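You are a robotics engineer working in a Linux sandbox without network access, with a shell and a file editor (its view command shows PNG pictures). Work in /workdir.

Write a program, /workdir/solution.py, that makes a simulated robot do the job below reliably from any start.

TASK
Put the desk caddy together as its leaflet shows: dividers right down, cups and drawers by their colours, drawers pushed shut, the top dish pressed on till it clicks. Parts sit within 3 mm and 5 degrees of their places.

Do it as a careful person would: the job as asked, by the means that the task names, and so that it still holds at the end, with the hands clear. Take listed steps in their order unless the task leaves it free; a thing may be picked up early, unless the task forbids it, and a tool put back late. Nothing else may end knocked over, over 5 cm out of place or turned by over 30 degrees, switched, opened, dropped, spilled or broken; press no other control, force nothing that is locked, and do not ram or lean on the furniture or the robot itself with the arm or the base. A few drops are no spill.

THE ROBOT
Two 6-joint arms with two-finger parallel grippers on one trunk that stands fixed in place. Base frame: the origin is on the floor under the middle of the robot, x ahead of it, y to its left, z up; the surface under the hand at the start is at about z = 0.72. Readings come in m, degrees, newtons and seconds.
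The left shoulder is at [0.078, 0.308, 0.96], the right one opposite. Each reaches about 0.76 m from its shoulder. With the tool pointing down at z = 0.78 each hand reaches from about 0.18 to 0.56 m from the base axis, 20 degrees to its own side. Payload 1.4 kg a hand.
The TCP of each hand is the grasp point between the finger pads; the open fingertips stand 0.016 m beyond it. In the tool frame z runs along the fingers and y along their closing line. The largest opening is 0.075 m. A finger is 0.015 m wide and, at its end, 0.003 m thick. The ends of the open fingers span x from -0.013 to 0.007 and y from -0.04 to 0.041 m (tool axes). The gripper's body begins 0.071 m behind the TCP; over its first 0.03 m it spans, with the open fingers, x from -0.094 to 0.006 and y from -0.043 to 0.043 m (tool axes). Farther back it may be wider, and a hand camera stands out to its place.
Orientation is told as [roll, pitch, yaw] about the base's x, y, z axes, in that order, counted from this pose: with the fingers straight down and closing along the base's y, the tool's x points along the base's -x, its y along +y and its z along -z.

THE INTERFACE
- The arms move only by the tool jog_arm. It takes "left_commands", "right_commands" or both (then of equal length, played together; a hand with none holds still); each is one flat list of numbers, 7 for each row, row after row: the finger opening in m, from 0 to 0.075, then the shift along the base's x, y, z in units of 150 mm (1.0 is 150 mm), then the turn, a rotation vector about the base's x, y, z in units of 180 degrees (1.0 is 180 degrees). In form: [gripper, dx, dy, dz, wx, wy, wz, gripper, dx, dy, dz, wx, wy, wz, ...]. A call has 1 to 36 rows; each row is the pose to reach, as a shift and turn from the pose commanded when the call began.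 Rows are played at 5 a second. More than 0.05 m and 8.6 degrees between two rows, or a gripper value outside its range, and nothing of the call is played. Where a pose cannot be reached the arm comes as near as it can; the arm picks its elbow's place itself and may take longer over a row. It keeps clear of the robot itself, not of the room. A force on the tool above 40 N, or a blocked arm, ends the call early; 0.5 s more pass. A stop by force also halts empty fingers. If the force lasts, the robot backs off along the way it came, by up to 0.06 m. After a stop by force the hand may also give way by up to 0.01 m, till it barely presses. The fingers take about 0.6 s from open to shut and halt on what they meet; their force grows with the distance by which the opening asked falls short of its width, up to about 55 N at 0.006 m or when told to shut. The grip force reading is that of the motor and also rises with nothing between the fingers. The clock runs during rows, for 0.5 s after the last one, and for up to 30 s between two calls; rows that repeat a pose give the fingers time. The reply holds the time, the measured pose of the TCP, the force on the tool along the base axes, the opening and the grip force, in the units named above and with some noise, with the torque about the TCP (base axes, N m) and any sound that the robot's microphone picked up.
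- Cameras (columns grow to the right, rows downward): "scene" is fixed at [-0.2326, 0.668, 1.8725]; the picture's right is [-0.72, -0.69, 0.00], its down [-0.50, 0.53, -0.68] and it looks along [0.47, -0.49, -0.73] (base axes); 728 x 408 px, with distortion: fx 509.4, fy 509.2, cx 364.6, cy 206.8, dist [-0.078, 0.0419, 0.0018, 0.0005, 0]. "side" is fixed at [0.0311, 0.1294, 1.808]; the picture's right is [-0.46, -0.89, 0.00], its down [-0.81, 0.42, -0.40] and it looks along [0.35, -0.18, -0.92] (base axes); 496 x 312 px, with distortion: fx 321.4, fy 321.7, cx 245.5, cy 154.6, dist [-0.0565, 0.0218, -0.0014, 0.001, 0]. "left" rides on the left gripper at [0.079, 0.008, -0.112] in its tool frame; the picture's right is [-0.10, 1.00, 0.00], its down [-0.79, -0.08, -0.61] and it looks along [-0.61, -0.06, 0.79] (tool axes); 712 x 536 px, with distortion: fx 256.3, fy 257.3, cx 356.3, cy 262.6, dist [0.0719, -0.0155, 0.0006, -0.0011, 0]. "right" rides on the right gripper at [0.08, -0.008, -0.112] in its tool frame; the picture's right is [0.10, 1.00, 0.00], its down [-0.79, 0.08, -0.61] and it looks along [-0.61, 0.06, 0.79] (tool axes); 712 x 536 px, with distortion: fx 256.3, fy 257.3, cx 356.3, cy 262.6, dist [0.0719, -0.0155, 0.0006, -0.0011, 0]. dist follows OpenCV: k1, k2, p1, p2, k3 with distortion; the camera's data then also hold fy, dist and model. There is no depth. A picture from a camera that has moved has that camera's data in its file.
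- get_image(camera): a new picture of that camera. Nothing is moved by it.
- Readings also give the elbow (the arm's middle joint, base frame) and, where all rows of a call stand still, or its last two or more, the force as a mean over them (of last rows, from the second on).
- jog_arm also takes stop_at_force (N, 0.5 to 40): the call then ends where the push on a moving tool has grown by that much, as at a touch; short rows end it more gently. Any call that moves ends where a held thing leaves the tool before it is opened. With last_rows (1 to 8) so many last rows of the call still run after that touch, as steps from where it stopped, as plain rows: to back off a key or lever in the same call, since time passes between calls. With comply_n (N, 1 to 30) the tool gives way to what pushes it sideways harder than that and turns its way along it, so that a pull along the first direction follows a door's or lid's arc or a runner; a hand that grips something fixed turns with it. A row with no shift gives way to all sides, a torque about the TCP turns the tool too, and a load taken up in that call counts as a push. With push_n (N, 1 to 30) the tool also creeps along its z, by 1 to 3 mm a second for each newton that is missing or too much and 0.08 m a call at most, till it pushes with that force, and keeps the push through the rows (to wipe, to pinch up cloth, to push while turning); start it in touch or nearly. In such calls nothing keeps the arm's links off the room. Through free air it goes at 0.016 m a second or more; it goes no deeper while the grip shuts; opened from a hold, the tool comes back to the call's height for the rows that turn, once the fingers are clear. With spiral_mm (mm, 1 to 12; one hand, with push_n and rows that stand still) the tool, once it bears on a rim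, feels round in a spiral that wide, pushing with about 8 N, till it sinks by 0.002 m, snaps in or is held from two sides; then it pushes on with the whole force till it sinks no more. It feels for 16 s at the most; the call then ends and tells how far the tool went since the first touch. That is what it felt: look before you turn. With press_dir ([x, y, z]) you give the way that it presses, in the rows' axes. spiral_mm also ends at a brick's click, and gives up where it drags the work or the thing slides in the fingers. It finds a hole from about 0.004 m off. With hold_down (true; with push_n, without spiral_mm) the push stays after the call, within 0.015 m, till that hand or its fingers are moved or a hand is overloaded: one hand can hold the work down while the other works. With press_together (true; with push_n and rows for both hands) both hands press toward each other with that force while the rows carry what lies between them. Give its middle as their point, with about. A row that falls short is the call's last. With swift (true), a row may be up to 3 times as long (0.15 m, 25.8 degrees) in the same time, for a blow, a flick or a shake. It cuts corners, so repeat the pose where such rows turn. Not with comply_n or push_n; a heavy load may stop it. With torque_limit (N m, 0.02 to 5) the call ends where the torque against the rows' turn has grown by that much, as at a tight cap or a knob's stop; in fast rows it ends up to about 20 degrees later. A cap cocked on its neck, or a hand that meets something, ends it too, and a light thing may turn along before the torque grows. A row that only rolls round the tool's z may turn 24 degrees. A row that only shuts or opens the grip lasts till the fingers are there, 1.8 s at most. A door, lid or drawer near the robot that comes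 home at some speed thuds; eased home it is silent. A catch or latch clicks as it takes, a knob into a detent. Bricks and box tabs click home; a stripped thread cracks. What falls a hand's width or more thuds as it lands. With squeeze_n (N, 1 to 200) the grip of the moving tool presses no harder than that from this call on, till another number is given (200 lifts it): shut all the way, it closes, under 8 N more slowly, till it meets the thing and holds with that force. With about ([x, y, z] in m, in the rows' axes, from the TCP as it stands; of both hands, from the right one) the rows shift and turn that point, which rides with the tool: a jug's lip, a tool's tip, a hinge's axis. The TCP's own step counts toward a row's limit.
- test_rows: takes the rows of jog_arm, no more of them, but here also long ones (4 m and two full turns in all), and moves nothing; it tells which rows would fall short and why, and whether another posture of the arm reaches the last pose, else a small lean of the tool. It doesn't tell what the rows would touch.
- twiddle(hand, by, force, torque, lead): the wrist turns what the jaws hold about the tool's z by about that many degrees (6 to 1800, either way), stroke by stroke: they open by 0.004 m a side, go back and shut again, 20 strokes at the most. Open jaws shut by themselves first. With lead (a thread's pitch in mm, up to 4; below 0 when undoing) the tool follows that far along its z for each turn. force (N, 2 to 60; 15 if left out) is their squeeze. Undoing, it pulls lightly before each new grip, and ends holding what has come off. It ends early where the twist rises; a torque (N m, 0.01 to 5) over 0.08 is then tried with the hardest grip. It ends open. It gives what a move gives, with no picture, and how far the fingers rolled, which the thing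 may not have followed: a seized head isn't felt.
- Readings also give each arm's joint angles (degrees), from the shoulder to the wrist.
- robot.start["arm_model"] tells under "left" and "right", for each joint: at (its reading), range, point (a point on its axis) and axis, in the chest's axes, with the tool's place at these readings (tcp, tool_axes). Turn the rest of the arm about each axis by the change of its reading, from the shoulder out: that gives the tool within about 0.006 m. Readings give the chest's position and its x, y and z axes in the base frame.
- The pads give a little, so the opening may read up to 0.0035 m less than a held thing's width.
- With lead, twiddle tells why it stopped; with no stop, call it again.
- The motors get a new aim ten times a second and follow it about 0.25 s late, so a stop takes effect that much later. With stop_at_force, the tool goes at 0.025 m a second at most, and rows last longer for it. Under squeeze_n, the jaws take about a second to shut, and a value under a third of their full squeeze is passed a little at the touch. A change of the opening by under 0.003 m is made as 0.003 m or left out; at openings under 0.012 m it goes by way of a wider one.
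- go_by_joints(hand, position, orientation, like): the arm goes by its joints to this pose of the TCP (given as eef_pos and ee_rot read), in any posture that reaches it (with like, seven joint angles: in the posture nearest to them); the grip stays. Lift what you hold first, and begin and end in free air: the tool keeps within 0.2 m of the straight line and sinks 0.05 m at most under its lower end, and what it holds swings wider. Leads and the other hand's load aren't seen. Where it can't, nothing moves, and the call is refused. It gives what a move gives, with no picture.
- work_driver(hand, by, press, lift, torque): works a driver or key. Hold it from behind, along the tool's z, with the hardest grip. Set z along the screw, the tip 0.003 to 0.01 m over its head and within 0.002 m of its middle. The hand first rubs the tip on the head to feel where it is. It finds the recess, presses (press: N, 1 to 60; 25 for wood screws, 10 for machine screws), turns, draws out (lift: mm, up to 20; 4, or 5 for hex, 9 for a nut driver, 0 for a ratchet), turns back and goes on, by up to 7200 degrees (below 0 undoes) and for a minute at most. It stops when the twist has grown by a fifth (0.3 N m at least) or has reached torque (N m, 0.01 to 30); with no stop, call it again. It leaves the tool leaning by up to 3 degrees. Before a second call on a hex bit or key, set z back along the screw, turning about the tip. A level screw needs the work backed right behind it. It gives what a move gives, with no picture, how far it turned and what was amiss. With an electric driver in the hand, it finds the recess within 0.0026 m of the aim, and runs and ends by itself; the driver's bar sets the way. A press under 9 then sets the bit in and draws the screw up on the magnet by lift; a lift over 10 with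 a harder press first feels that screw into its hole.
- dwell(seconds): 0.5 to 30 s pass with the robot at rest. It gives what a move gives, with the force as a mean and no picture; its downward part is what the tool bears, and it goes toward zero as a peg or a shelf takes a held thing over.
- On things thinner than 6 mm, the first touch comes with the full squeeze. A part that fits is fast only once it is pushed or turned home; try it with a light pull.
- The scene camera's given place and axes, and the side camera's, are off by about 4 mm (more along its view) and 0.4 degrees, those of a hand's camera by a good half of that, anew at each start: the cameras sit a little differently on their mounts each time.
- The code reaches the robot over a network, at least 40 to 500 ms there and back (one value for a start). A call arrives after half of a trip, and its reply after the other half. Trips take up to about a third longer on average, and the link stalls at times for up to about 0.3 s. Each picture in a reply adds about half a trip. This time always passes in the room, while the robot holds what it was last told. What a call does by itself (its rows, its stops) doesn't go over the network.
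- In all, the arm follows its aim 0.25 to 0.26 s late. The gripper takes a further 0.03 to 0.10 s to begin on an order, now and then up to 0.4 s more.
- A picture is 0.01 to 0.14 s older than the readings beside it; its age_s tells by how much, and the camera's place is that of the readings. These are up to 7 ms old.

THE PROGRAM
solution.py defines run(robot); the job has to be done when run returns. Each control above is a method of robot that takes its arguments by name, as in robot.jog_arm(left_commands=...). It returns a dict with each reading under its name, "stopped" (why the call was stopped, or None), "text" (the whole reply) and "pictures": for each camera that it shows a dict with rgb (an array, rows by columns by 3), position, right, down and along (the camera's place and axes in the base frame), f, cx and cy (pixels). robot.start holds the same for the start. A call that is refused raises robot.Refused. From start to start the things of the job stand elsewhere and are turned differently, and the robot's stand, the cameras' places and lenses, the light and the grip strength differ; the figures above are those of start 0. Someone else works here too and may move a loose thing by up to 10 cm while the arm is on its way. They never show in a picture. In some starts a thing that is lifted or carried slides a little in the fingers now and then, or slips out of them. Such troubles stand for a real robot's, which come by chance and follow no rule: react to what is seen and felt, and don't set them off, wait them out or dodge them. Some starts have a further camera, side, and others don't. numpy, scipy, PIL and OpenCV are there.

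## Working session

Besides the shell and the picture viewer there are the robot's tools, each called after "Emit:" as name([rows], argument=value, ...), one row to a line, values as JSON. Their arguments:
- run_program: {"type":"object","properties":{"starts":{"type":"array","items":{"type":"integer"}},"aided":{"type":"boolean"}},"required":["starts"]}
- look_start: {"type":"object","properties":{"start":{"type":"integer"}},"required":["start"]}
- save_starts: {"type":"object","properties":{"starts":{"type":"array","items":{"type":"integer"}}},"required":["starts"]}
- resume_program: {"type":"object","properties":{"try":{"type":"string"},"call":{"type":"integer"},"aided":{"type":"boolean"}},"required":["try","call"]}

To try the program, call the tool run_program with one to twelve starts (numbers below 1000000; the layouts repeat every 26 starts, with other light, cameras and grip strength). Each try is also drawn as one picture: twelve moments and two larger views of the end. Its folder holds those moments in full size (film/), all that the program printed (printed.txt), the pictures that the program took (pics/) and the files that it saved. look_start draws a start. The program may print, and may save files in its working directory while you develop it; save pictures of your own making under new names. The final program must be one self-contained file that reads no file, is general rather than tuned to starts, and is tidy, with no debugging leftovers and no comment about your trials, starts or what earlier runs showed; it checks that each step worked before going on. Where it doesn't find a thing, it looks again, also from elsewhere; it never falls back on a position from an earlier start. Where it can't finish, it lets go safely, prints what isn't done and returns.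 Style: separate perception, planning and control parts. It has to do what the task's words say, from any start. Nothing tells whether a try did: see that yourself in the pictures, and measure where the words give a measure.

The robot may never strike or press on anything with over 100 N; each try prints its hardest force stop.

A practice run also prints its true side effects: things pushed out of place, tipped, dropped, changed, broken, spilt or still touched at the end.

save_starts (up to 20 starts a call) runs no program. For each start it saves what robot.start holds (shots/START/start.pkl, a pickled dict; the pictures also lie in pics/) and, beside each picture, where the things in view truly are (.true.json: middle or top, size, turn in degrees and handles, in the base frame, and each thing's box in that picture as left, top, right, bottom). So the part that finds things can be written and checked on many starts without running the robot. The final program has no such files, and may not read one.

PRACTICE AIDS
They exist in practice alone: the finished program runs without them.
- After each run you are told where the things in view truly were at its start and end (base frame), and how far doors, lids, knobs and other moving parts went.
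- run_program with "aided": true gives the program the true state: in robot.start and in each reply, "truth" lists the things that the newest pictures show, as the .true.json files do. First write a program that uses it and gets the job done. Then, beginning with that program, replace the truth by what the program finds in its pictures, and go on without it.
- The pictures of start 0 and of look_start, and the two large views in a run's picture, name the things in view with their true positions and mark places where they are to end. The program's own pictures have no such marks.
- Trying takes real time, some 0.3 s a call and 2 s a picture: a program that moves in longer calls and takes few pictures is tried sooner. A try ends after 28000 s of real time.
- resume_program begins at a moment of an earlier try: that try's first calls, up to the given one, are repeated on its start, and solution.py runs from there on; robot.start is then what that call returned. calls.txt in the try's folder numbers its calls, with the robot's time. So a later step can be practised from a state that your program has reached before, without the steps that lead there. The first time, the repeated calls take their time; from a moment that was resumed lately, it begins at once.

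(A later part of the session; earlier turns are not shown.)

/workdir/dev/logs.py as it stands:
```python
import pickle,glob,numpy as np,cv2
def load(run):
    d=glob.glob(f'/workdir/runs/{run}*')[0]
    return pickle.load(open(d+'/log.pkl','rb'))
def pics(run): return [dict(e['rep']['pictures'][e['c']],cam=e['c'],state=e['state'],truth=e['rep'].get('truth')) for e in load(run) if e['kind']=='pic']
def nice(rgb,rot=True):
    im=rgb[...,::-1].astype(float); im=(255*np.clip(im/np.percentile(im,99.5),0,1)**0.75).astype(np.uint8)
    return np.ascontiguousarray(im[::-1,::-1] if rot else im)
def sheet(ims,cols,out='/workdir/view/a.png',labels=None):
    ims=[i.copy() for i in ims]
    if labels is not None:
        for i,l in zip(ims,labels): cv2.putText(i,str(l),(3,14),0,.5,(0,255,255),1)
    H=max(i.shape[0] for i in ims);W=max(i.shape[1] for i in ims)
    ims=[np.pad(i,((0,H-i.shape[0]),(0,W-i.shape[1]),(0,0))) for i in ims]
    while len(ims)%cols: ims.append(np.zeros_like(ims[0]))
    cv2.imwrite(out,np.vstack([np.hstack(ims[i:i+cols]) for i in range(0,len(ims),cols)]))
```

View /workdir/view/a.png

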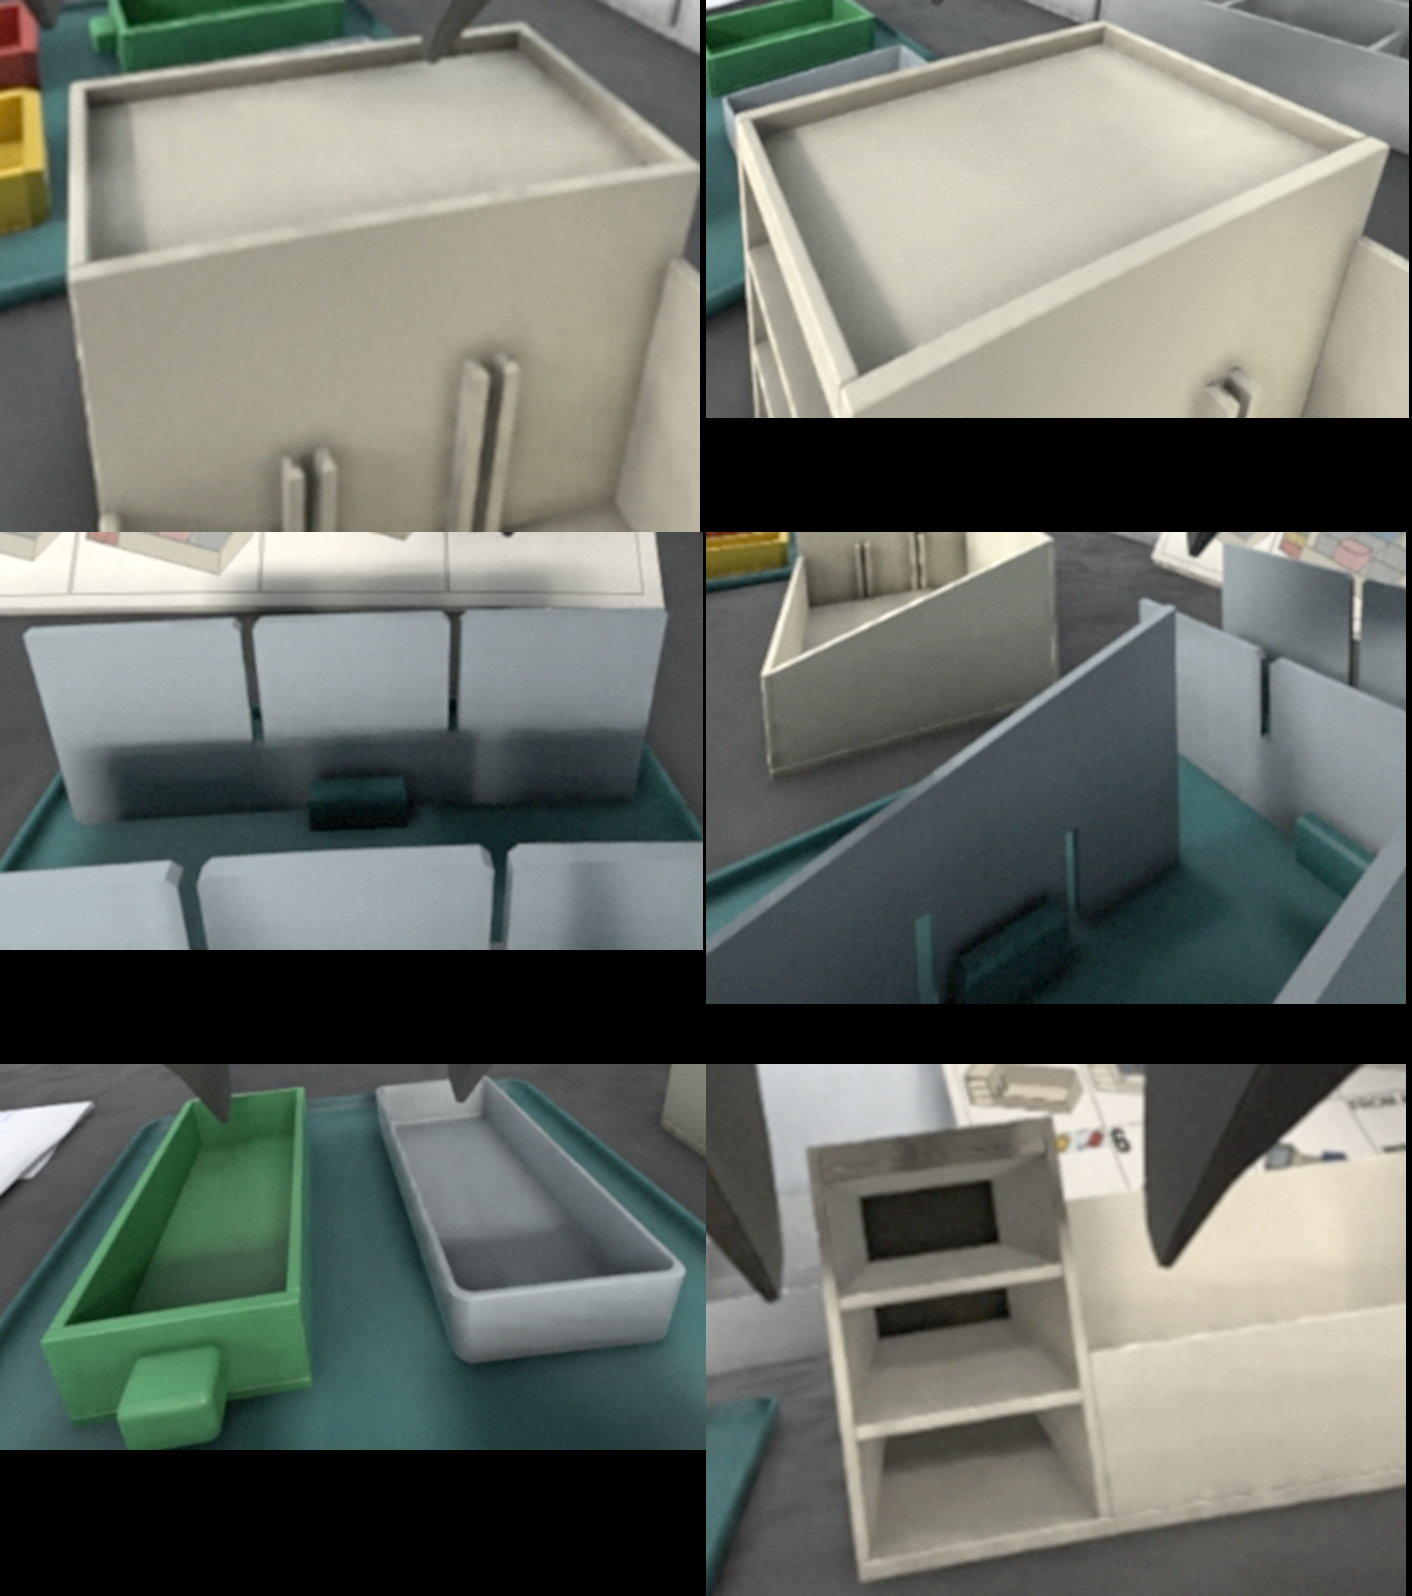

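```bash
cd /workdir; cat > dev/edge0.py <<'E'
import numpy as np, cv2
from scipy.spatial.transform import Rotation as Rot
from scipy.optimize import least_squares
def T(R,p):
    M=np.eye(4); M[:3,:3]=R; M[:3,3]=p; return M
def Rz(a): c,s=np.cos(a),np.sin(a); return np.array([[c,-s,0],[s,c,0],[0,0,1]])
def xf(M,X): return X@M[:3,:3].T+M[:3,3]
def prism(poly,axis,lo,hi):
    a,b=[i for i in range(3) if i!=axis]; n=len(poly); V=np.zeros((2*n,3))
    V[:,[a,b]]=np.tile(np.array(poly,float),(2,1)); V[:n,axis]=lo; V[n:,axis]=hi
    return V/1000
def box(x0,x1,y0,y1,z0,z1): return prism([(x0,y0),(x1,y0),(x1,y1),(x0,y1)],2,z0,z1)
def planes(V):
    n=len(V)//2; c=V.mean(0); out=[]
    for tri in [(0,1,2),(n,n+1,n+2)]+[(i,(i+1)%n,i+n) for i in range(n)]:
        N=np.cross(V[tri[1]]-V[tri[0]],V[tri[2]]-V[tri[0]]); N/=np.linalg.norm(N)
        if N@(c-V[tri[0]])>0: N=-N
        out.append([*N,N@V[tri[0]]])
    return np.array(out)
class Shape:
    def __init__(s,solids,step=.002):
        s.V=np.vstack(solids); pl=[planes(V) for V in solids]; m=max(len(p) for p in pl)
        s.P=np.array([np.vstack([p]+[p[:1]]*(m-len(p))) for p in pl])
        I=[];o=0
        for V in solids:
            n=len(V)//2
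            for a,b in [(i,(i+1)%n) for i in range(n)]+[(i+n,(i+1)%n+n) for i in range(n)]+[(i,i+n) for i in range(n)]:
                L=np.linalg.norm(V[a]-V[b]); k=int(L/step)
                I+=[(a+o,b+o,(j+.5)/k) for j in range(k)]
            o+=len(V)
        I=np.array(I); s.a=I[:,0].astype(int); s.b=I[:,1].astype(int); s.t=I[:,2:]
        X=s.pts(s.V); D=s.V[s.b]-s.V[s.a]; D/=np.linalg.norm(D,axis=1)[:,None]
        u=np.cross(D,[.31,.52,.79]); u/=np.linalg.norm(u,axis=1)[:,None]; v=np.cross(D,u)
        ang=np.arange(36)*np.pi/18+.05
        fill=np.mean([s.inside(X+1e-4*(np.cos(t)*u+np.sin(t)*v)) for t in ang],0)
        keep=(np.abs(fill-.5)>.07)&(fill<.93)
        key=np.round(np.c_[X/(step*.9)*np.abs(D)+X/2e-4*(1-np.abs(D)),D*D*3]).astype(int)
        first=np.zeros(len(X),bool); first[np.unique(key,axis=0,return_index=True)[1]]=True; keep&=first
        s.a,s.b,s.t,s.X,s.D,s.convex=s.a[keep],s.b[keep],s.t[keep],X[keep],D[keep],fill[keep]<.5
    def pts(s,V): return V[s.a]*(1-s.t)+V[s.b]*s.t
    def inside(s,X): return (np.einsum('nk,spk->nsp',X,s.P[...,:3])<=s.P[...,3]).all(2).any(1)
    def cast(s,o,d):
        num=s.P[...,3]-s.P[...,:3]@o; den=(d@s.P[...,:3].reshape(-1,3).T).reshape(len(d),*num.shape)
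        den[np.abs(den)<1e-12]=1e-12; t=num/den
        tin=np.where(den<0,t,-np.inf); k=tin.argmax(2); tin=tin.max(2); tout=np.where(den>0,t,np.inf).min(2)
        tin[(tin>tout)|(tin<0)]=np.inf; j=tin.argmin(1); r=np.arange(len(d))
        return tin[r,j],s.P[j,k[r,j],:3]
def campose(p):
    R=np.array([p['right'],p['down'],p['along']],float).T; u,_,v=np.linalg.svd(R); return T(u@v,p['position'])
def project(p,Xc):
    z=np.maximum(Xc[:,2],1e-3); x=Xc[:,0]/z; y=Xc[:,1]/z; k1,k2,p1,p2,k3=p['dist']; r2=np.minimum(x*x+y*y,4); g=1+r2*(k1+r2*(k2+r2*k3))
    return np.c_[p['cx']+p['f']*(x*g+2*p1*x*y+p2*(r2+2*x*x)),p['cy']+p['fy']*(y*g+p1*(r2+2*y*y)+2*p2*x*y)]
def delta(v): return T(Rot.from_rotvec(v[3:6]).as_matrix(),v[:3])
def visible(p,C,items,k,mask=None):
    sh,M=items[k]; X=xf(M,sh.X); Ci=np.linalg.inv(C); Xc=xf(Ci,X); uv=project(p,Xc); H,W=p['rgb'].shape[:2]
    ok=(Xc[:,2]>.02)&(uv[:,0]>6)&(uv[:,0]<W-7)&(uv[:,1]>6)&(uv[:,1]<H-7)
    if mask is not None: ok[ok]=~mask[uv[ok,1].astype(int),uv[ok,0].astype(int)]
    idx=np.flatnonzero(ok)
    for s2,M2 in items:
        if not len(idx): break
        Mi=np.linalg.inv(M2); o=xf(Mi,C[:3,3]); d=xf(Mi,X[idx])-o; L=np.linalg.norm(d,axis=1)
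        t,_=s2.cast(o,d/L[:,None]); idx=idx[t>L-3e-4]
    tu=project(p,xf(Ci,X[idx]+1e-3*sh.D[idx]@M[:3,:3].T))-uv[idx]; tu/=np.linalg.norm(tu,axis=1)[:,None]+1e-9
    return idx,uv[idx],np.c_[-tu[:,1],tu[:,0]]
def profile(img,uv,n,r,h=.5):
    s=np.arange(-r-h,r+h*1.01,h); t=np.c_[n[:,1],-n[:,0]]; out=0
    for a in(-1.5,0,1.5):
        q=((uv+a*t)[:,None,:]+s[None,:,None]*n[:,None,:]).astype(np.float32)
        out=out+cv2.remap(img,q[...,0],q[...,1],cv2.INTER_CUBIC,borderMode=cv2.BORDER_REPLICATE)/3
    g=(out[:,2:]-out[:,:-2])/(2*h)
    return s[1:-1],g
def search(img,uv,n,r,sig):
    s,g=profile(img,uv,n,r); m=np.linalg.norm(g,axis=2)
    pk=np.zeros_like(m,bool); pk[:,1:-1]=(m[:,1:-1]>=m[:,:-2])&(m[:,1:-1]>m[:,2:])
    sc=np.where(pk,m*np.exp(-.5*(s/sig)**2),0); j=np.clip(sc.argmax(1),1,len(s)-2); i=np.arange(len(uv))
    a,b,c=m[i,j-1],m[i,j],m[i,j+1]; off=s[j]+.5*np.clip(.5*(a-c)/np.minimum(a-2*b+c,-1e-6),-.5,.5)
    return off,np.where(sc.max(1)>0,b,0)
def prep(p,sig=.7):
    im=p['rgb'].astype(np.float32); im/=np.percentile(im,90); return cv2.GaussianBlur(im,(0,0),sig)
def grip_mask(p):
    m=np.zeros(p['rgb'].shape[:2],np.uint8)
    o=-38 if p['cam']=='left' else 0
    pts=np.array([(285,212),(300,212),(306,345),(412,345),(414,212),(436,212),(585,350),(470,536),(250,536),(130,350)])
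    cv2.fillPoly(m,[pts],1); return m>0
def coarse(p,C,items,ks,mask,R=40):
    img=prep(p,1.5); gx=cv2.Sobel(img,-1,1,0)/8; gy=cv2.Sobel(img,-1,0,1)/8; best=(-1,)
    H,W=img.shape[:2]
    for roll in np.radians(np.arange(-6,6.1,1.5)):
      for ax in np.radians([-6,-3,0,3,6]):
       for ay in np.radians([-6,-3,0,3,6]):
        C2=C@delta([0,0,0,ax,ay,roll])
        if roll==np.radians(-6) and ax==ay==np.radians(-6): vis=[visible(p,C,items,k,mask) for k in ks]; X=np.vstack([xf(items[k][1],items[k][0].X[v[0]]) for k,v in zip(ks,vis)])[::5]; n=np.vstack([v[2] for v in vis])[::5]
        uv=project(p,xf(np.linalg.inv(C2),X)); d=np.array([(a,b) for a in range(-6,7,3) for b in range(-6,7,3)])
        q=np.round(uv[None]+d[:,None]).astype(int); ok=(q[...,0]>=0)&(q[...,0]<W)&(q[...,1]>=0)&(q[...,1]<H); u=q[...,0].clip(0,W-1); v=q[...,1].clip(0,H-1)
        r=np.linalg.norm(gx[v,u]*n[None,:,0,None]+gy[v,u]*n[None,:,1,None],axis=2)*ok*~mask[v,u]
        sc=np.sqrt(r).sum(1); j=sc.argmax()
        if sc[j]>best[0]: best=(sc[j],C2@delta([0,0,0,d[j,1]/280,-d[j,0]/280,0]))
    return best[1]
def assoc(p,img,C,items,k,mask,r,sig,thr=.015):
    idx,uv,n=visible(p,C,items,k,mask)
    if not len(idx): return idx,uv,n,np.zeros(0)
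    off,m=search(img,uv,n,r,sig); ok=m>thr
    return idx[ok],(uv+off[:,None]*n)[ok],n[ok],np.sqrt(np.minimum(m[ok],.08)/.08)
def refine(p,C,items,ks,mask,sched=((10,6),(8,4),(5,3),(4,2),(3,1.5),(3,1.2))):
    img=prep(p); C0=C
    for r,sig in sched:
        A=[assoc(p,img,C,items,k,mask,r,sig) for k in ks]
        X=np.vstack([xf(items[k][1],items[k][0].X[a[0]]) for k,a in zip(ks,A)]); q,n,w=[np.concatenate([a[i] for a in A]) for i in(1,2,3)]
        f=lambda v:((project(p,xf(np.linalg.inv(C@delta(v)),X))-q)*n).sum(1)*w
        res=least_squares(f,np.zeros(6),loss='cauchy',f_scale=sig/3,x_scale=[1e-3]*3+[4e-3]*3); C=C@delta(res.x)
    return C,np.median(np.abs(res.fun/w)),len(w)
def draw(p,C,items,mask=None,s=2,ks=None):
    im=p['rgb'][...,::-1].astype(float); im=(255*np.clip(im/np.percentile(im,99.5),0,1)**0.75).astype(np.uint8)
    im=cv2.resize(im,None,fx=s,fy=s,interpolation=cv2.INTER_CUBIC)
    for k in (ks if ks is not None else range(len(items))):
        _,uv,_=visible(p,C,items,k,mask)
        for u in np.round((uv+.5)*s-.5).astype(int): im[u[1]:u[1]+1+(s>2),u[0]:u[0]+1+(s>2)]=[(0,0,255),(255,0,255),(0,255,255)][k%3]
    return np.ascontiguousarray(im[::-1,::-1])
E
cat > dev/models0.py <<'E'
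from edge0 import *
BODY=dict(t=2.5,tf=2.5,fl=3,xt=-60,xi=-62.5,hf=40,hr=72,s1=30.5,s1t=33,s2=60.5,s2t=63,r0=90.5,r1=93,ya=-19.5,yb=19.5,gap=2.0,rw=4.5,rd=4,ha=35,hb=48)
def body(t,tf,fl,xt,xi,hf,hr,s1,s1t,s2,s2t,r0,r1,ya,yb,gap,rw,rd,ha,hb):
    e=60-tf
    S=[box(-120,120,-60,60,0,fl),box(-120,-120+t,-60,60,fl,100),box(xi,xt,-60,60,fl,100),box(-120+t,xi,e,60,fl,100),box(-120+t,xi,-60,-e,r1,100),
       box(-120+t,xi,-60,e,s1,s1t),box(-120+t,xi,-60,e,s2,s2t),box(-120+t,xi,-60,e,r0,r1),
       box(xt,120-t,-60,-e,fl,hf),box(xt,120-t,e,60,fl,hr),prism([(-60,fl),(60,fl),(60,hr),(-60,hf)],0,120-t,120)]
    for y,h in((ya,ha),(yb,hb)):
        for x0,x1 in((xt,xt+rd),(120-t-rd,120-t)):
            S+=[box(x0,x1,y-rw,y-gap,fl,h),box(x0,x1,y+gap,y+rw,fl,h)]
    return S
def truthpose(t): return T(Rz(np.radians(t['yaw'])),[*t['centre'][:2],t['foot_top_z'][0]])
E
cat > dev/t1.py <<'E'
import sys; sys.path.insert(0,'/workdir/dev')
from logs import *; from models0 import *
import time
P=pics('005'); sh=Shape(body(**BODY)); print(len(sh.X))
MB=T(Rz(np.radians(-96)),[.513,-.043,.72]); items=[(sh,MB)]; out={}; ims=[]
for i in [0,1,2,3,4,5,6,7,9,10,11,22,30,31,32,33,34,35,37,38,39,40]:
    p=P[i]; m=grip_mask(p); C0=campose(p); t=time.time()
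    C=coarse(p,C0,items,[0],m); C,e,n=refine(p,C,items,[0],m); out[i]=C
    print(i,p['cam'],((C[:3,3]-C0[:3,3])*1e3).round(1),Rot.from_matrix(C[:3,:3]@C0[:3,:3].T).as_rotvec(degrees=True).round(2),round(e,2),n,round(time.time()-t,1))
pickle.dump(out,open('/workdir/dev/cams005.pkl','wb'))
sheet([draw(P[i],out[i],items)[432:,200:1100] for i in (1,4,34,32)],2)
E
python3 dev/t1.py
```

```text
3797
0 right [-0.2  0.7 -0.8] [ 3.    2.11 -3.9 ] 0.47 1782 0.6
1 right [ 1.4 -2.9 -0.5] [ 1.73  2.8  -4.08] 0.52 1694 0.7
2 right [-2.5  0.3 -4.6] [ 2.44  3.15 -4.19] 0.72 1407 0.5
3 right [-1.4  0.4 -1.8] [ 1.05  4.01 -2.28] 0.81 1274 0.4
4 right [-5.8  0.9 -9.1] [ 0.45  4.81 -3.88] 0.34 1032 0.3
5 right [ -8.2 -16.6 -12.5] [ 2.56  5.13 -3.68] 0.6 918 0.3
6 right [ -9.3 -11.9 -12.4] [ 2.99  5.87 -2.09] 0.4 887 0.3
7 right [ -3.4 -12.   -4. ] [-0.28  5.26 -2.86] 0.45 837 0.3
9 right [-15.6  -0.9 -19.1] [ 2.12  1.95 -2.85] 0.9 1148 0.4
10 right [ 0.9  0.2 -5.5] [ 3.97  2.03 -3.44] 0.6 1310 0.4
11 right [ 3.   2.3 -6.8] [ 3.67  1.74 -4.11] 0.58 1085 0.3
22 left [10.1 -2.   4.7] [ 2.44  1.6  -2.85] 0.69 1453 0.4
30 left [6.8 1.  1.4] [ 2.62  0.53 -2.05] 0.55 1561 0.4
31 left [ 7.4  1.8 -4.6] [ 2.7   1.33 -2.02] 0.58 873 0.3
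32 left [ 8.5  1.  -4.5] [ 3.33  1.03 -1.99] 0.58 1345 0.4
33 left [6.1 3.8 1.2] [ 4.93  1.23 -1.38] 0.66 1316 0.4
34 left [6.5 4.1 0.3] [ 4.32  0.82 -1.34] 0.6 1764 0.5
35 left [ 7.3  5.5 -2.4] [ 4.42  0.32 -0.96] 0.59 1401 0.4
37 left [ 6.   2.6 -2.7] [ 2.91 -0.44 -1.94] 0.33 1557 0.4
38 left [ 0.9 -1.1 -1.1] [ 2.67 -1.83 -1.96] 0.66 1030 0.3
39 left [  9.    5.9 -11.9] [ 1.35 -1.14 -1.9 ] 0.57 865 0.3
40 left [ 7.2  0.9 -8.4] [ 2.17 -0.27 -1.03] 0.7 776 0.2
```

View /workdir/view/a.png

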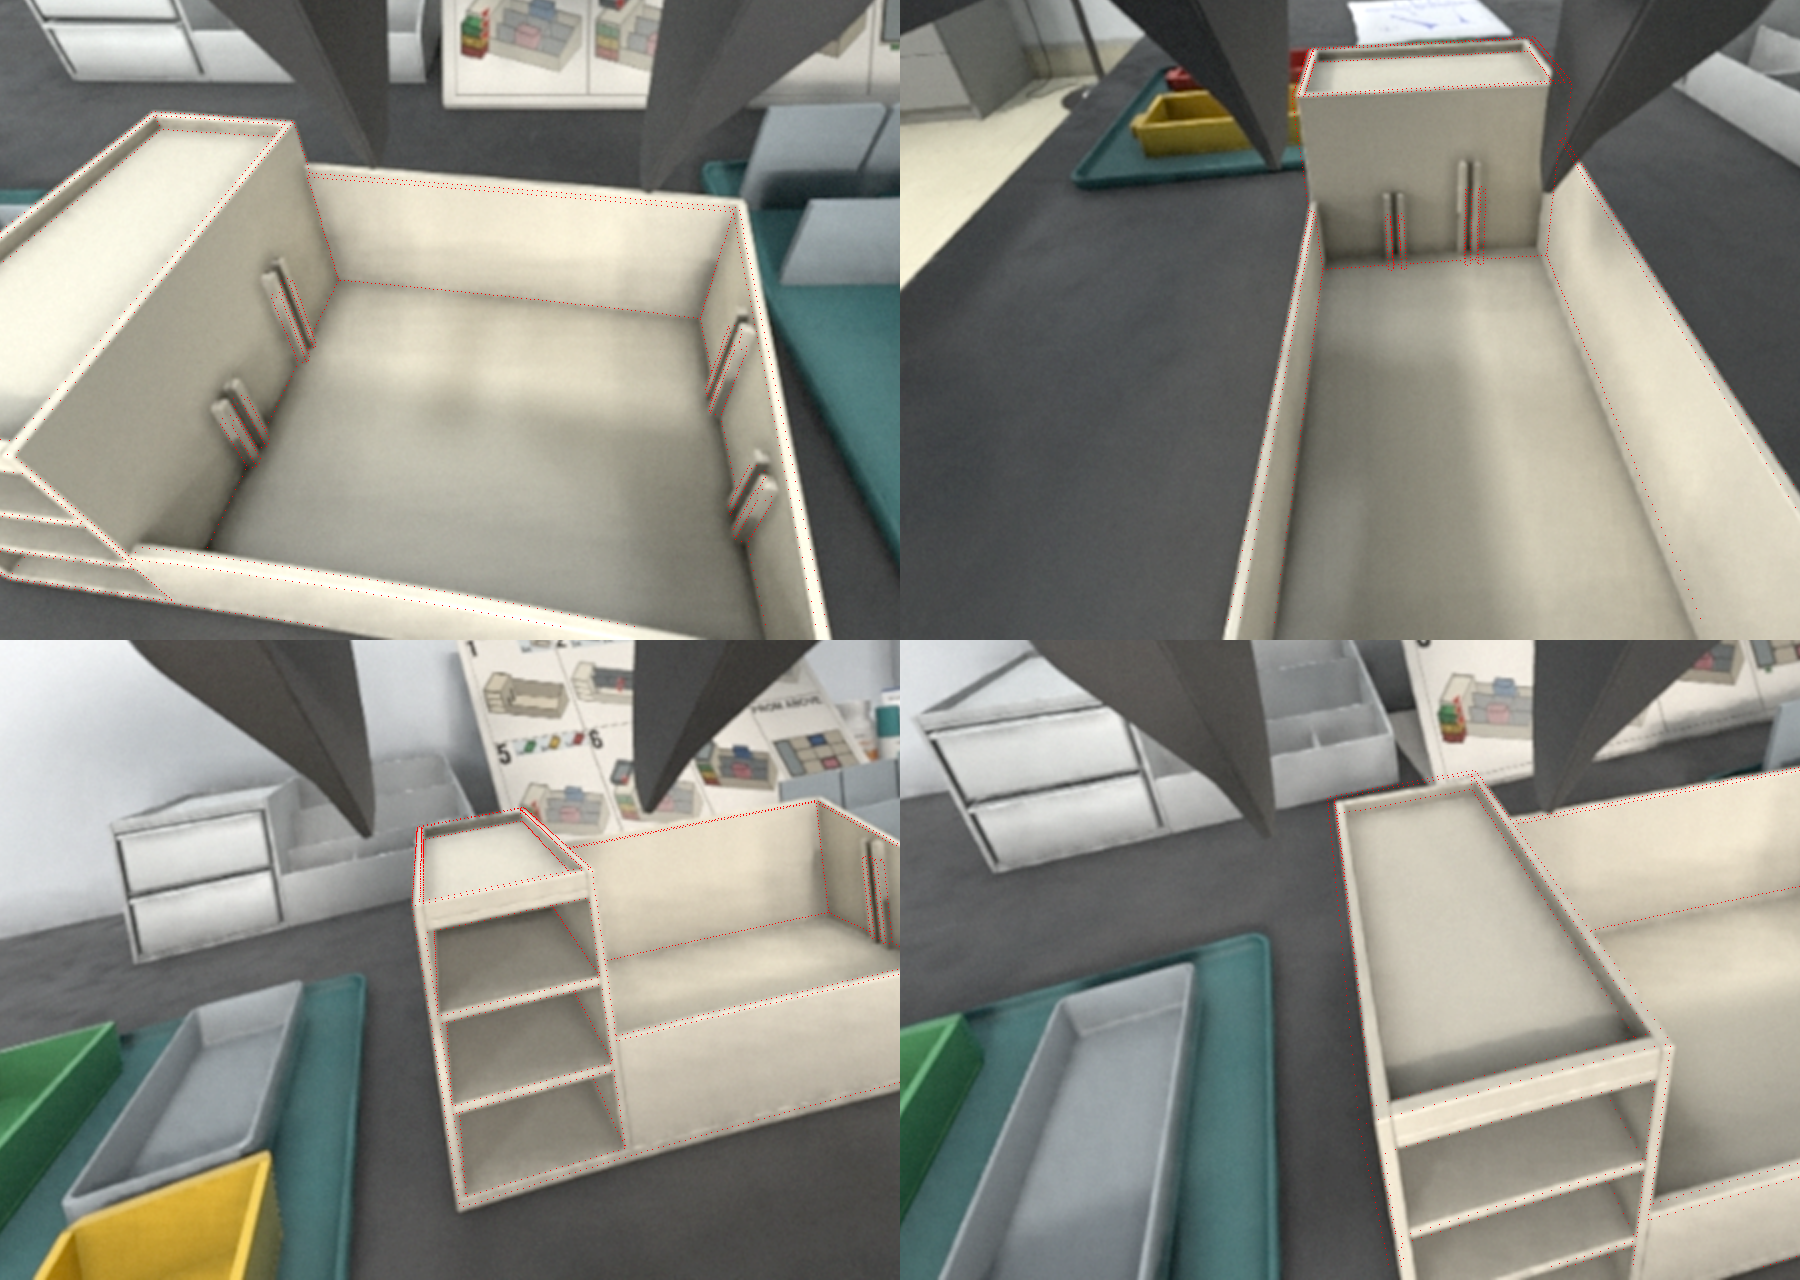

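```bash
cd /workdir; cat > dev/bundle.py <<'E'
from edge0 import *
def bundle(P,cams,build,par,free,sched,mask=grip_mask,step=.002,thr=.015,fixcams=False,verbose=True):
    """build(par)-> list of (solids, pose)"""
    par=dict(par); cams=dict(cams); imgs={i:prep(P[i]) for i in cams}; masks={i:mask(P[i]) for i in cams}; ids=list(cams)
    for r,sig in sched:
        items=[(Shape(s,step),M) for s,M in build(par)]
        A={i:[assoc(P[i],imgs[i],cams[i],items,k,masks[i],r,sig,thr) for k in range(len(items))] for i in ids}
        for it in range(4):
            def world(q): return [xf(M,items[k][0].pts(np.vstack(s))) for k,(s,M) in enumerate(build(q))]
            W0=world(par); Wd=[world({**par,f:par[f]+.01}) for f in free]
            nf=len(free); N=nf+6*len(ids); H=np.zeros((N,N)); g=np.zeros(N); R=[]
            for c,i in enumerate(ids):
                q,n,w=[np.concatenate([a[j] for a in A[i]]) for j in(1,2,3)]
                f=lambda W,C:((project(P[i],xf(np.linalg.inv(C),np.vstack([x[a[0]] for x,a in zip(W,A[i])])))-q)*n).sum(1)
                e=f(W0,cams[i]); J=np.array([(f(W,cams[i])-e)/.01 for W in Wd]+[(f(W0,cams[i]@delta(np.eye(6)[j]*1e-5))-e)/1e-2*(not fixcams) for j in range(6)]).T
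                ww=w*w/(1+(e/(sig/3))**2); ix=np.r_[0:nf,nf+6*c:nf+6*c+6]
                H[np.ix_(ix,ix)]+=J.T@(J*ww[:,None]); g[ix]+=J.T@(e*ww); R.append(e)
            d=-np.linalg.solve(H+np.eye(N)*.05,g)
            for j,f in enumerate(free): par[f]+=d[j]
            for c,i in enumerate(ids): cams[i]=cams[i]@delta(d[nf+6*c:nf+6*c+6]*1e-3)
    sd=np.sqrt(np.diag(np.linalg.inv(H+np.eye(N)*1e-3)))
    if verbose: print('med',np.median(np.abs(np.concatenate(R))).round(3),' '.join(f'{f}={par[f]:.2f}({sd[j]:.2f})' for j,f in enumerate(free)))
    return par,cams
E
cat > dev/t2.py <<'E'
import sys; sys.path.insert(0,'/workdir/dev')
from logs import *; from models0 import *; from bundle import *
P=pics('005'); cams=pickle.load(open('/workdir/dev/cams005.pkl','rb'))
MB=T(Rz(np.radians(-96)),[.513,-.043,.72])
par=dict(BODY,t=3,tf=3,xt=-59,xi=-62,hr=75,ha=42,hb=58,s1=31,s1t=34,s2=62,s2t=65,r0=93,r1=96,rd=5)
build=lambda q:[(body(**q),MB)]
par,cams=bundle(P,cams,build,par,['hf','hr'],[(8,4),(5,3),(4,2)])
for i in cams:
    cams[i],e,n=refine(P[i],cams[i],[(Shape(body(**par)),MB)],[0],grip_mask(P[i])); print(i,round(e,2),end='; ')
par,cams=bundle(P,cams,build,par,list(par),[(4,2),(3,1.5),(3,1.2)],step=.0015)
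par,cams=bundle(P,cams,build,par,list(par),[(3,1.2),(2,1)],step=.0015)
pickle.dump((par,cams),open('/workdir/dev/body005.pkl','wb'))
items=[(Shape(body(**par),.0012),MB)]
sheet([draw(P[i],cams[i],items,s=4)[y*4:y*4+640,x*4:x*4+900] for i,x,y in ((7,280,320),(6,280,260),(35,270,235),(40,330,300))],2)
E
python3 dev/t2.py
```

```text
med 0.664 hf=42.20(0.04) hr=78.01(0.04)
0 0.49; 1 0.57; 2 0.62; 3 0.6; 4 0.49; 5 0.47; 6 0.43; 7 0.46; 9 0.43; 10 0.4; 11 0.42; 22 0.49; 30 0.48; 31 0.5; 32 0.43; 33 0.58; 34 0.51; 35 0.55; 37 0.49; 38 0.49; 39 0.72; 40 0.6; med 0.323 t=3.08(0.02) tf=2.84(0.02) fl=3.85(0.05) xt=-59.44(0.04) xi=-62.39(0.04) hf=41.85(0.04) hr=78.41(0.05) s1=31.20(0.07) s1t=34.47(0.08) s2=61.41(0.06) s2t=64.51(0.06) r0=91.57(0.06) r1=94.40(0.05) ya=-19.11(0.02) yb=18.91(0.03) gap=1.66(0.02) rw=5.02(0.02) rd=3.90(0.04) ha=43.97(0.10) hb=60.01(0.11)
med 0.264 t=3.15(0.03) tf=2.92(0.02) fl=4.19(0.05) xt=-59.63(0.04) xi=-62.61(0.04) hf=41.67(0.04) hr=78.34(0.05) s1=31.11(0.07) s1t=34.39(0.08) s2=61.25(0.06) s2t=64.36(0.06) r0=91.38(0.06) r1=93.88(0.04) ya=-19.09(0.03) yb=18.92(0.03) gap=1.67(0.02) rw=5.03(0.02) rd=3.90(0.04) ha=44.24(0.11) hb=60.33(0.11)
```

View /workdir/view/a.png

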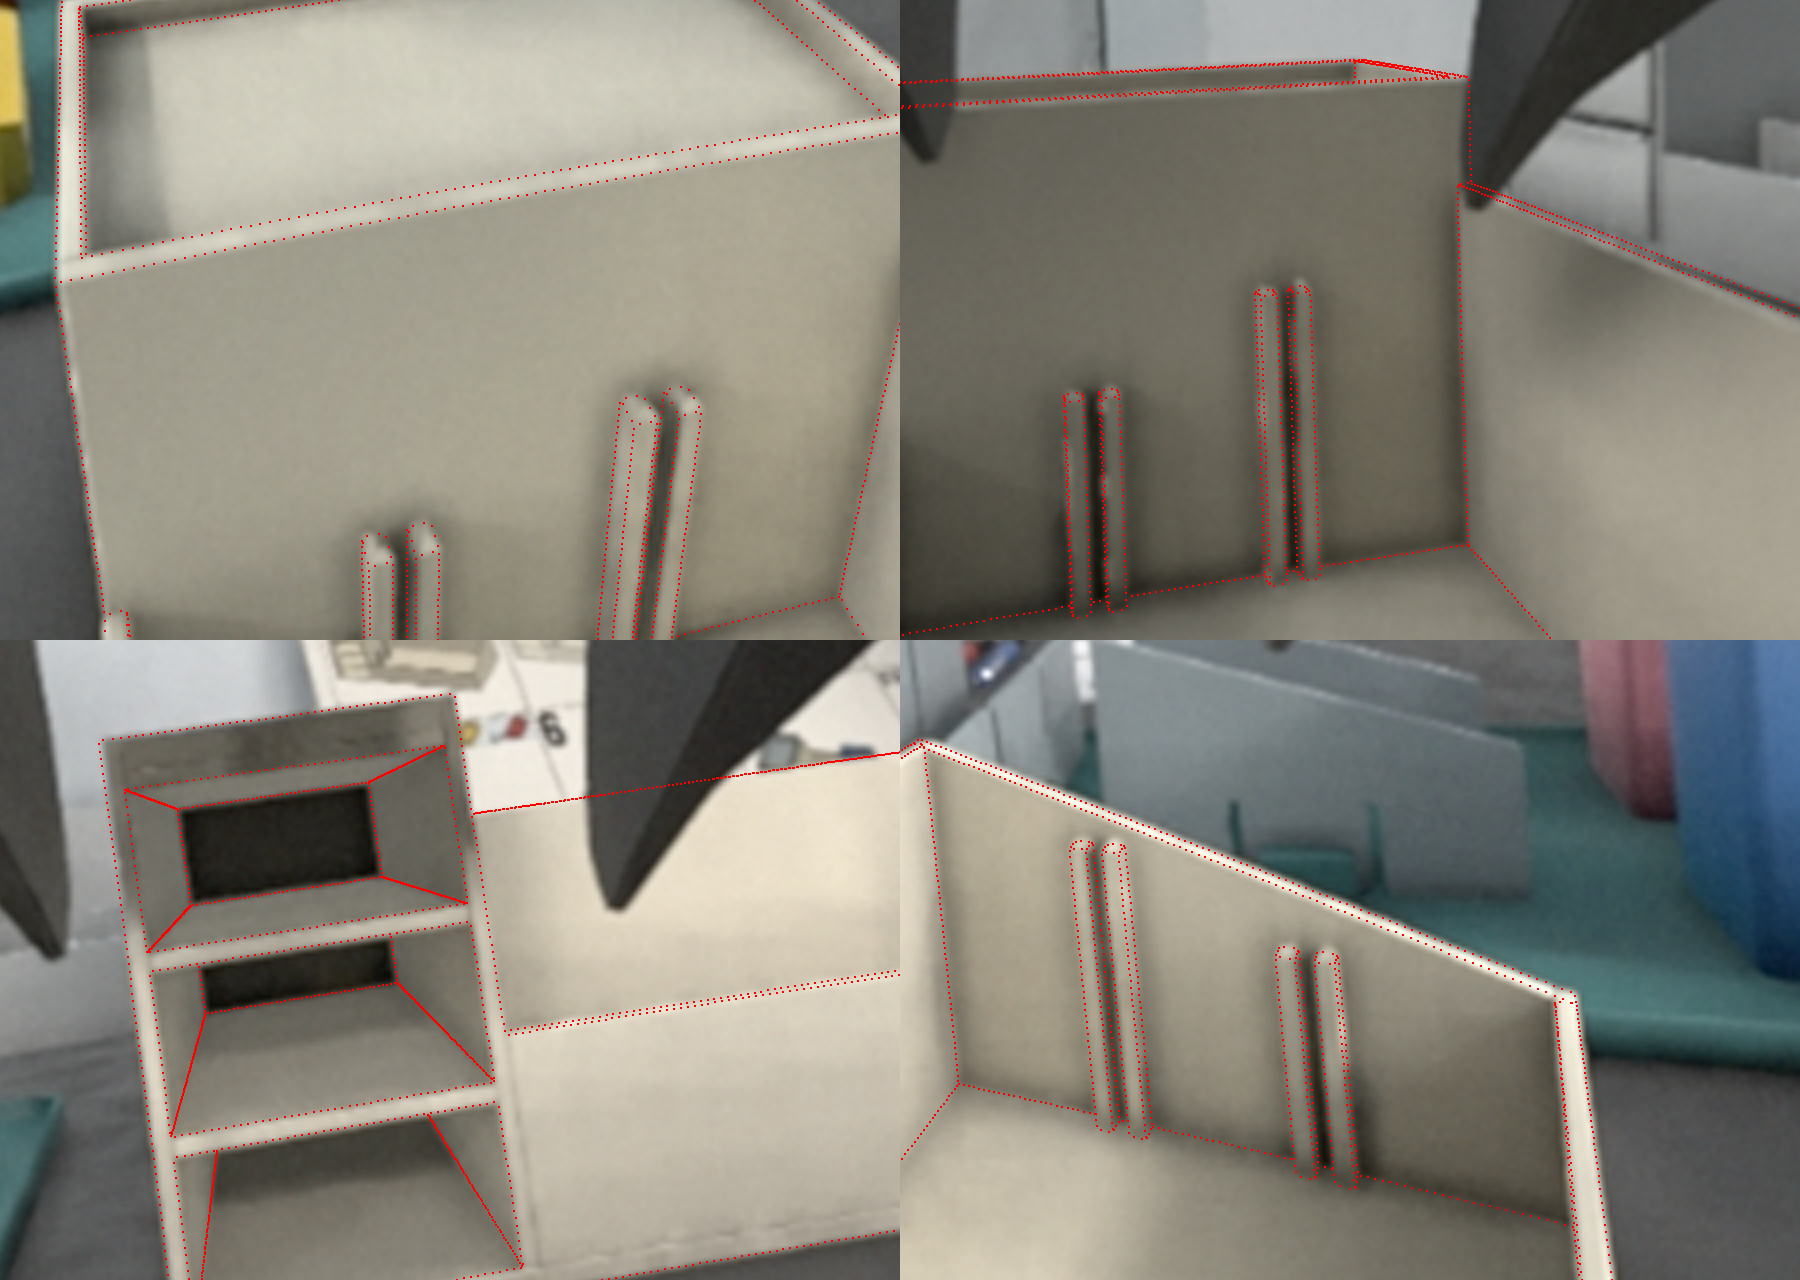

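```bash
cd /workdir; ls dev runs; cat >> dev/models0.py <<'E'
BODY=dict(t=3,tf=3,fl=4,xt=-60,xi=-63,hf=42,hr=78,s1=31,s1t=34,s2=61,s2t=64,r0=91,r1=94,ya=-19,yb=19,gap=1.9,rw=5,rd=4,ha=44,hb=60)
def longdiv(H,sz,sx,sw,ch,L=88,t=1.5):
    a,b=sx-sw,sx+sw
    return [box(-L,L,-t,t,0,sz),prism([(-L,sz),(-b,sz),(-b,H-ch),(-b-ch,H),(-L,H)],1,-t,t),prism([(L,sz),(b,sz),(b,H-ch),(b+ch,H),(L,H)],1,-t,t),
            prism([(-a,sz),(a,sz),(a,H-ch),(a-ch,H),(-a+ch,H),(-a,H-ch)],1,-t,t)]
def cross(h0,h1,za,zb,sy,sw,L=56.5,t=1.5):
    top=lambda y:h0+(h1-h0)*(y+L)/2/L
    ys=[-L,-sy-sw,-sy+sw,sy-sw,sy+sw,L]; zs=[0,za,0,zb,0]
    return [prism([(ys[i],zs[i]),(ys[i+1],zs[i]),(ys[i+1],top(ys[i+1])),(ys[i],top(ys[i]))],0,-t,t) for i in range(5)]
def tub(a,y0,y1,H,t,fl,tf=None):
    tf=t if tf is None else tf
    return [box(-a,a,y0,y1,0,fl),box(-a,-a+t,y0,y1,fl,H),box(a-t,a,y0,y1,fl,H),box(-a+t,a-t,y0,y0+tf,fl,H),box(-a+t,a-t,y1-t,y1,fl,H)]
def tray(a,b,H,t,fl): return tub(a,-b,b,H,t,fl)
def pl(x,y,z=0,yaw=0): return T(Rz(np.radians(yaw)),np.array([x,y,z])/1000)
E
cat > dev/t3.py <<'E'
import sys; sys.path.insert(0,'/workdir/dev')
from logs import *; from models0 import *; from bundle import *
P=pics('005')
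MT=T(Rz(np.radians(-87)),[.504,-.301,.72])
par=dict(sz1=27,sz2=35,sx=29.5,sw=2,ch=2,h0=40,h1=76,za=27,zb=35,sy=19,sw2=2,ct=2,cf=3,ta=100,tb=165,tH=11,tt=3,hl=15,ht=6,hh=18,hg=2,
  x1=0,y1=80,x2=0,y2=130,x3=-35,y3=-12,x4=35,y4=-12,x5=-45,y5=-122,x6=45,y6=-122,a1=0,a2=0,a3=0,a4=0,a5=0,a6=0,L=88,L2=56.5,ca=27,cb=17,dt=1.5)
def build(q):
    g=lambda i:MT@pl(q[f'x{i}'],q[f'y{i}'],4,q[f'a{i}'])
    tr=tray(q['ta'],q['tb'],q['tH'],q['tt'],4)
    for y in(80,130):
        for s in(-1,1): tr.append(box(-q['hl'],q['hl'],*sorted([y+s*q['hg'],y+s*q['ht']]),4,q['hh']))
    for x in(-35,35):
        for s in(-1,1): tr.append(box(*sorted([x+s*q['hg'],x+s*q['ht']]),-12-q['hl'],-12+q['hl'],4,q['hh']))
    c=cross(q['h0'],q['h1'],q['za'],q['zb'],q['sy'],q['sw2'],q['L2'],q['dt'])
    return [(tr,MT),(longdiv(54,q['sz1'],q['sx'],q['sw'],q['ch'],q['L'],q['dt']),g(1)),(longdiv(70,q['sz2'],q['sx'],q['sw'],q['ch'],q['L'],q['dt']),g(2)),(c,g(3)),(c,g(4)),
      (tub(q['ca'],-q['cb'],q['cb'],98,q['ct'],q['cf']),g(5)),(tub(q['ca'],-q['cb'],q['cb'],74,q['ct'],q['cf']),g(6))]
items=[(Shape(s,.003),M) for s,M in build(par)]; cams={}
for i in range(10,22):
    p=P[i]; m=grip_mask(p); C0=campose(p); ks=range(7)
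    C=coarse(p,C0,items,ks,m); C,e,n=refine(p,C,items,ks,m); cams[i]=C
    print(i,p['cam'],((C[:3,3]-C0[:3,3])*1e3).round(1),Rot.from_matrix(C[:3,:3]@C0[:3,:3].T).as_rotvec(degrees=True).round(2),round(e,2),n)
par,cams=bundle(P,cams,build,par,['h0','sz1','sz2','za','zb','tH','hh','ht','hl'],[(10,5),(6,3),(4,2)],thr=.008)
par,cams=bundle(P,cams,build,par,[k for k in par if k not in('x1','y1','a1','cf')],[(4,2),(3,1.5),(3,1.2),(2,1)],thr=.008)
pickle.dump((par,cams),open('/workdir/dev/tray005.pkl','wb'))
items=[(Shape(s,.002),M) for s,M in build(par)]
sheet([draw(P[i],cams[i],items,s=2)[472:,250:1150] for i in (11,13,15,18)],2)
E
python3 dev/t3.py
```

```text
dev:
base0.py
base1.py
body005.pkl
bundle.py
cams005.pkl
edge0.py
geo.py
kin.py
logs.py
models0.py
mont.py
t1.py
t2.py

runs:
003_start2
004_start5
005_start5
10 right [-0.6  4.1  1.1] [ 3.11  2.11 -3.98] 0.34 1425
11 right [0.6 4.6 2.1] [ 2.79  1.84 -4.68] 0.36 1553
12 right [-9.7 -2.6 -3.3] [ 2.76  3.03 -4.8 ] 0.47 1532
13 right [8.5 2.9 2.5] [ 2.72  0.53 -4.45] 0.49 1587
14 right [-9.5 -3.5 -5.8] [ 3.2   3.58 -4.24] 0.53 1013
15 right [-8.1 -1.4 -5.2] [ 3.75  4.42 -2.91] 0.61 621
16 right [ 7.2 -0.4 -0.4] [ 2.94 -0.31 -3.65] 0.53 866
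17 right [-1.8  2.2 -1.3] [ 3.92  1.92 -3.12] 0.27 658
18 right [-1.6  1.3 -0.7] [ 3.75  2.05 -3.41] 0.33 662
19 right [-1.9  0.4 -1.7] [ 4.04  2.17 -3.03] 0.27 451
20 right [-8.1 -1.  -4.5] [ 3.73  3.71 -3.01] 0.33 489
21 right [-2.   2.9  2.5] [ 3.79  1.59 -4.62] 0.47 2021
med 0.506 h0=41.47(0.09) sz1=25.95(0.14) sz2=33.54(0.21) za=26.30(0.34) zb=36.50(1.06) tH=10.22(0.05) hh=16.85(0.09) ht=6.03(0.08) hl=15.38(0.08)
med 0.292 sz1=26.03(0.16) sz2=34.26(0.26) sx=29.49(0.03) sw=1.75(0.02) ch=2.06(0.07) h0=41.79(0.11) h1=75.89(0.08) za=26.56(0.42) zb=37.40(2.00) sy=19.02(0.07) sw2=1.90(0.06) ct=1.43(0.04) ta=99.74(0.09) tb=165.06(0.21) tH=10.66(0.08) tt=2.51(0.03) hl=15.06(0.10) ht=6.71(0.10) hh=17.35(0.15) hg=2.15(0.11) x2=0.04(0.03) y2=129.88(0.08) x3=-35.07(0.06) y3=-12.04(0.09) x4=34.96(0.05) y4=-12.03(0.11) x5=-45.39(0.11) y5=-122.62(0.17) x6=44.80(0.10) y6=-122.45(0.18) a2=-0.00(0.04) a3=-0.02(0.04) a4=-0.02(0.04) a5=0.21(0.10) a6=-0.09(0.12) L=87.96(0.08) L2=56.37(0.07) ca=26.26(0.05) cb=16.48(0.04) dt=1.58(0.01)
```

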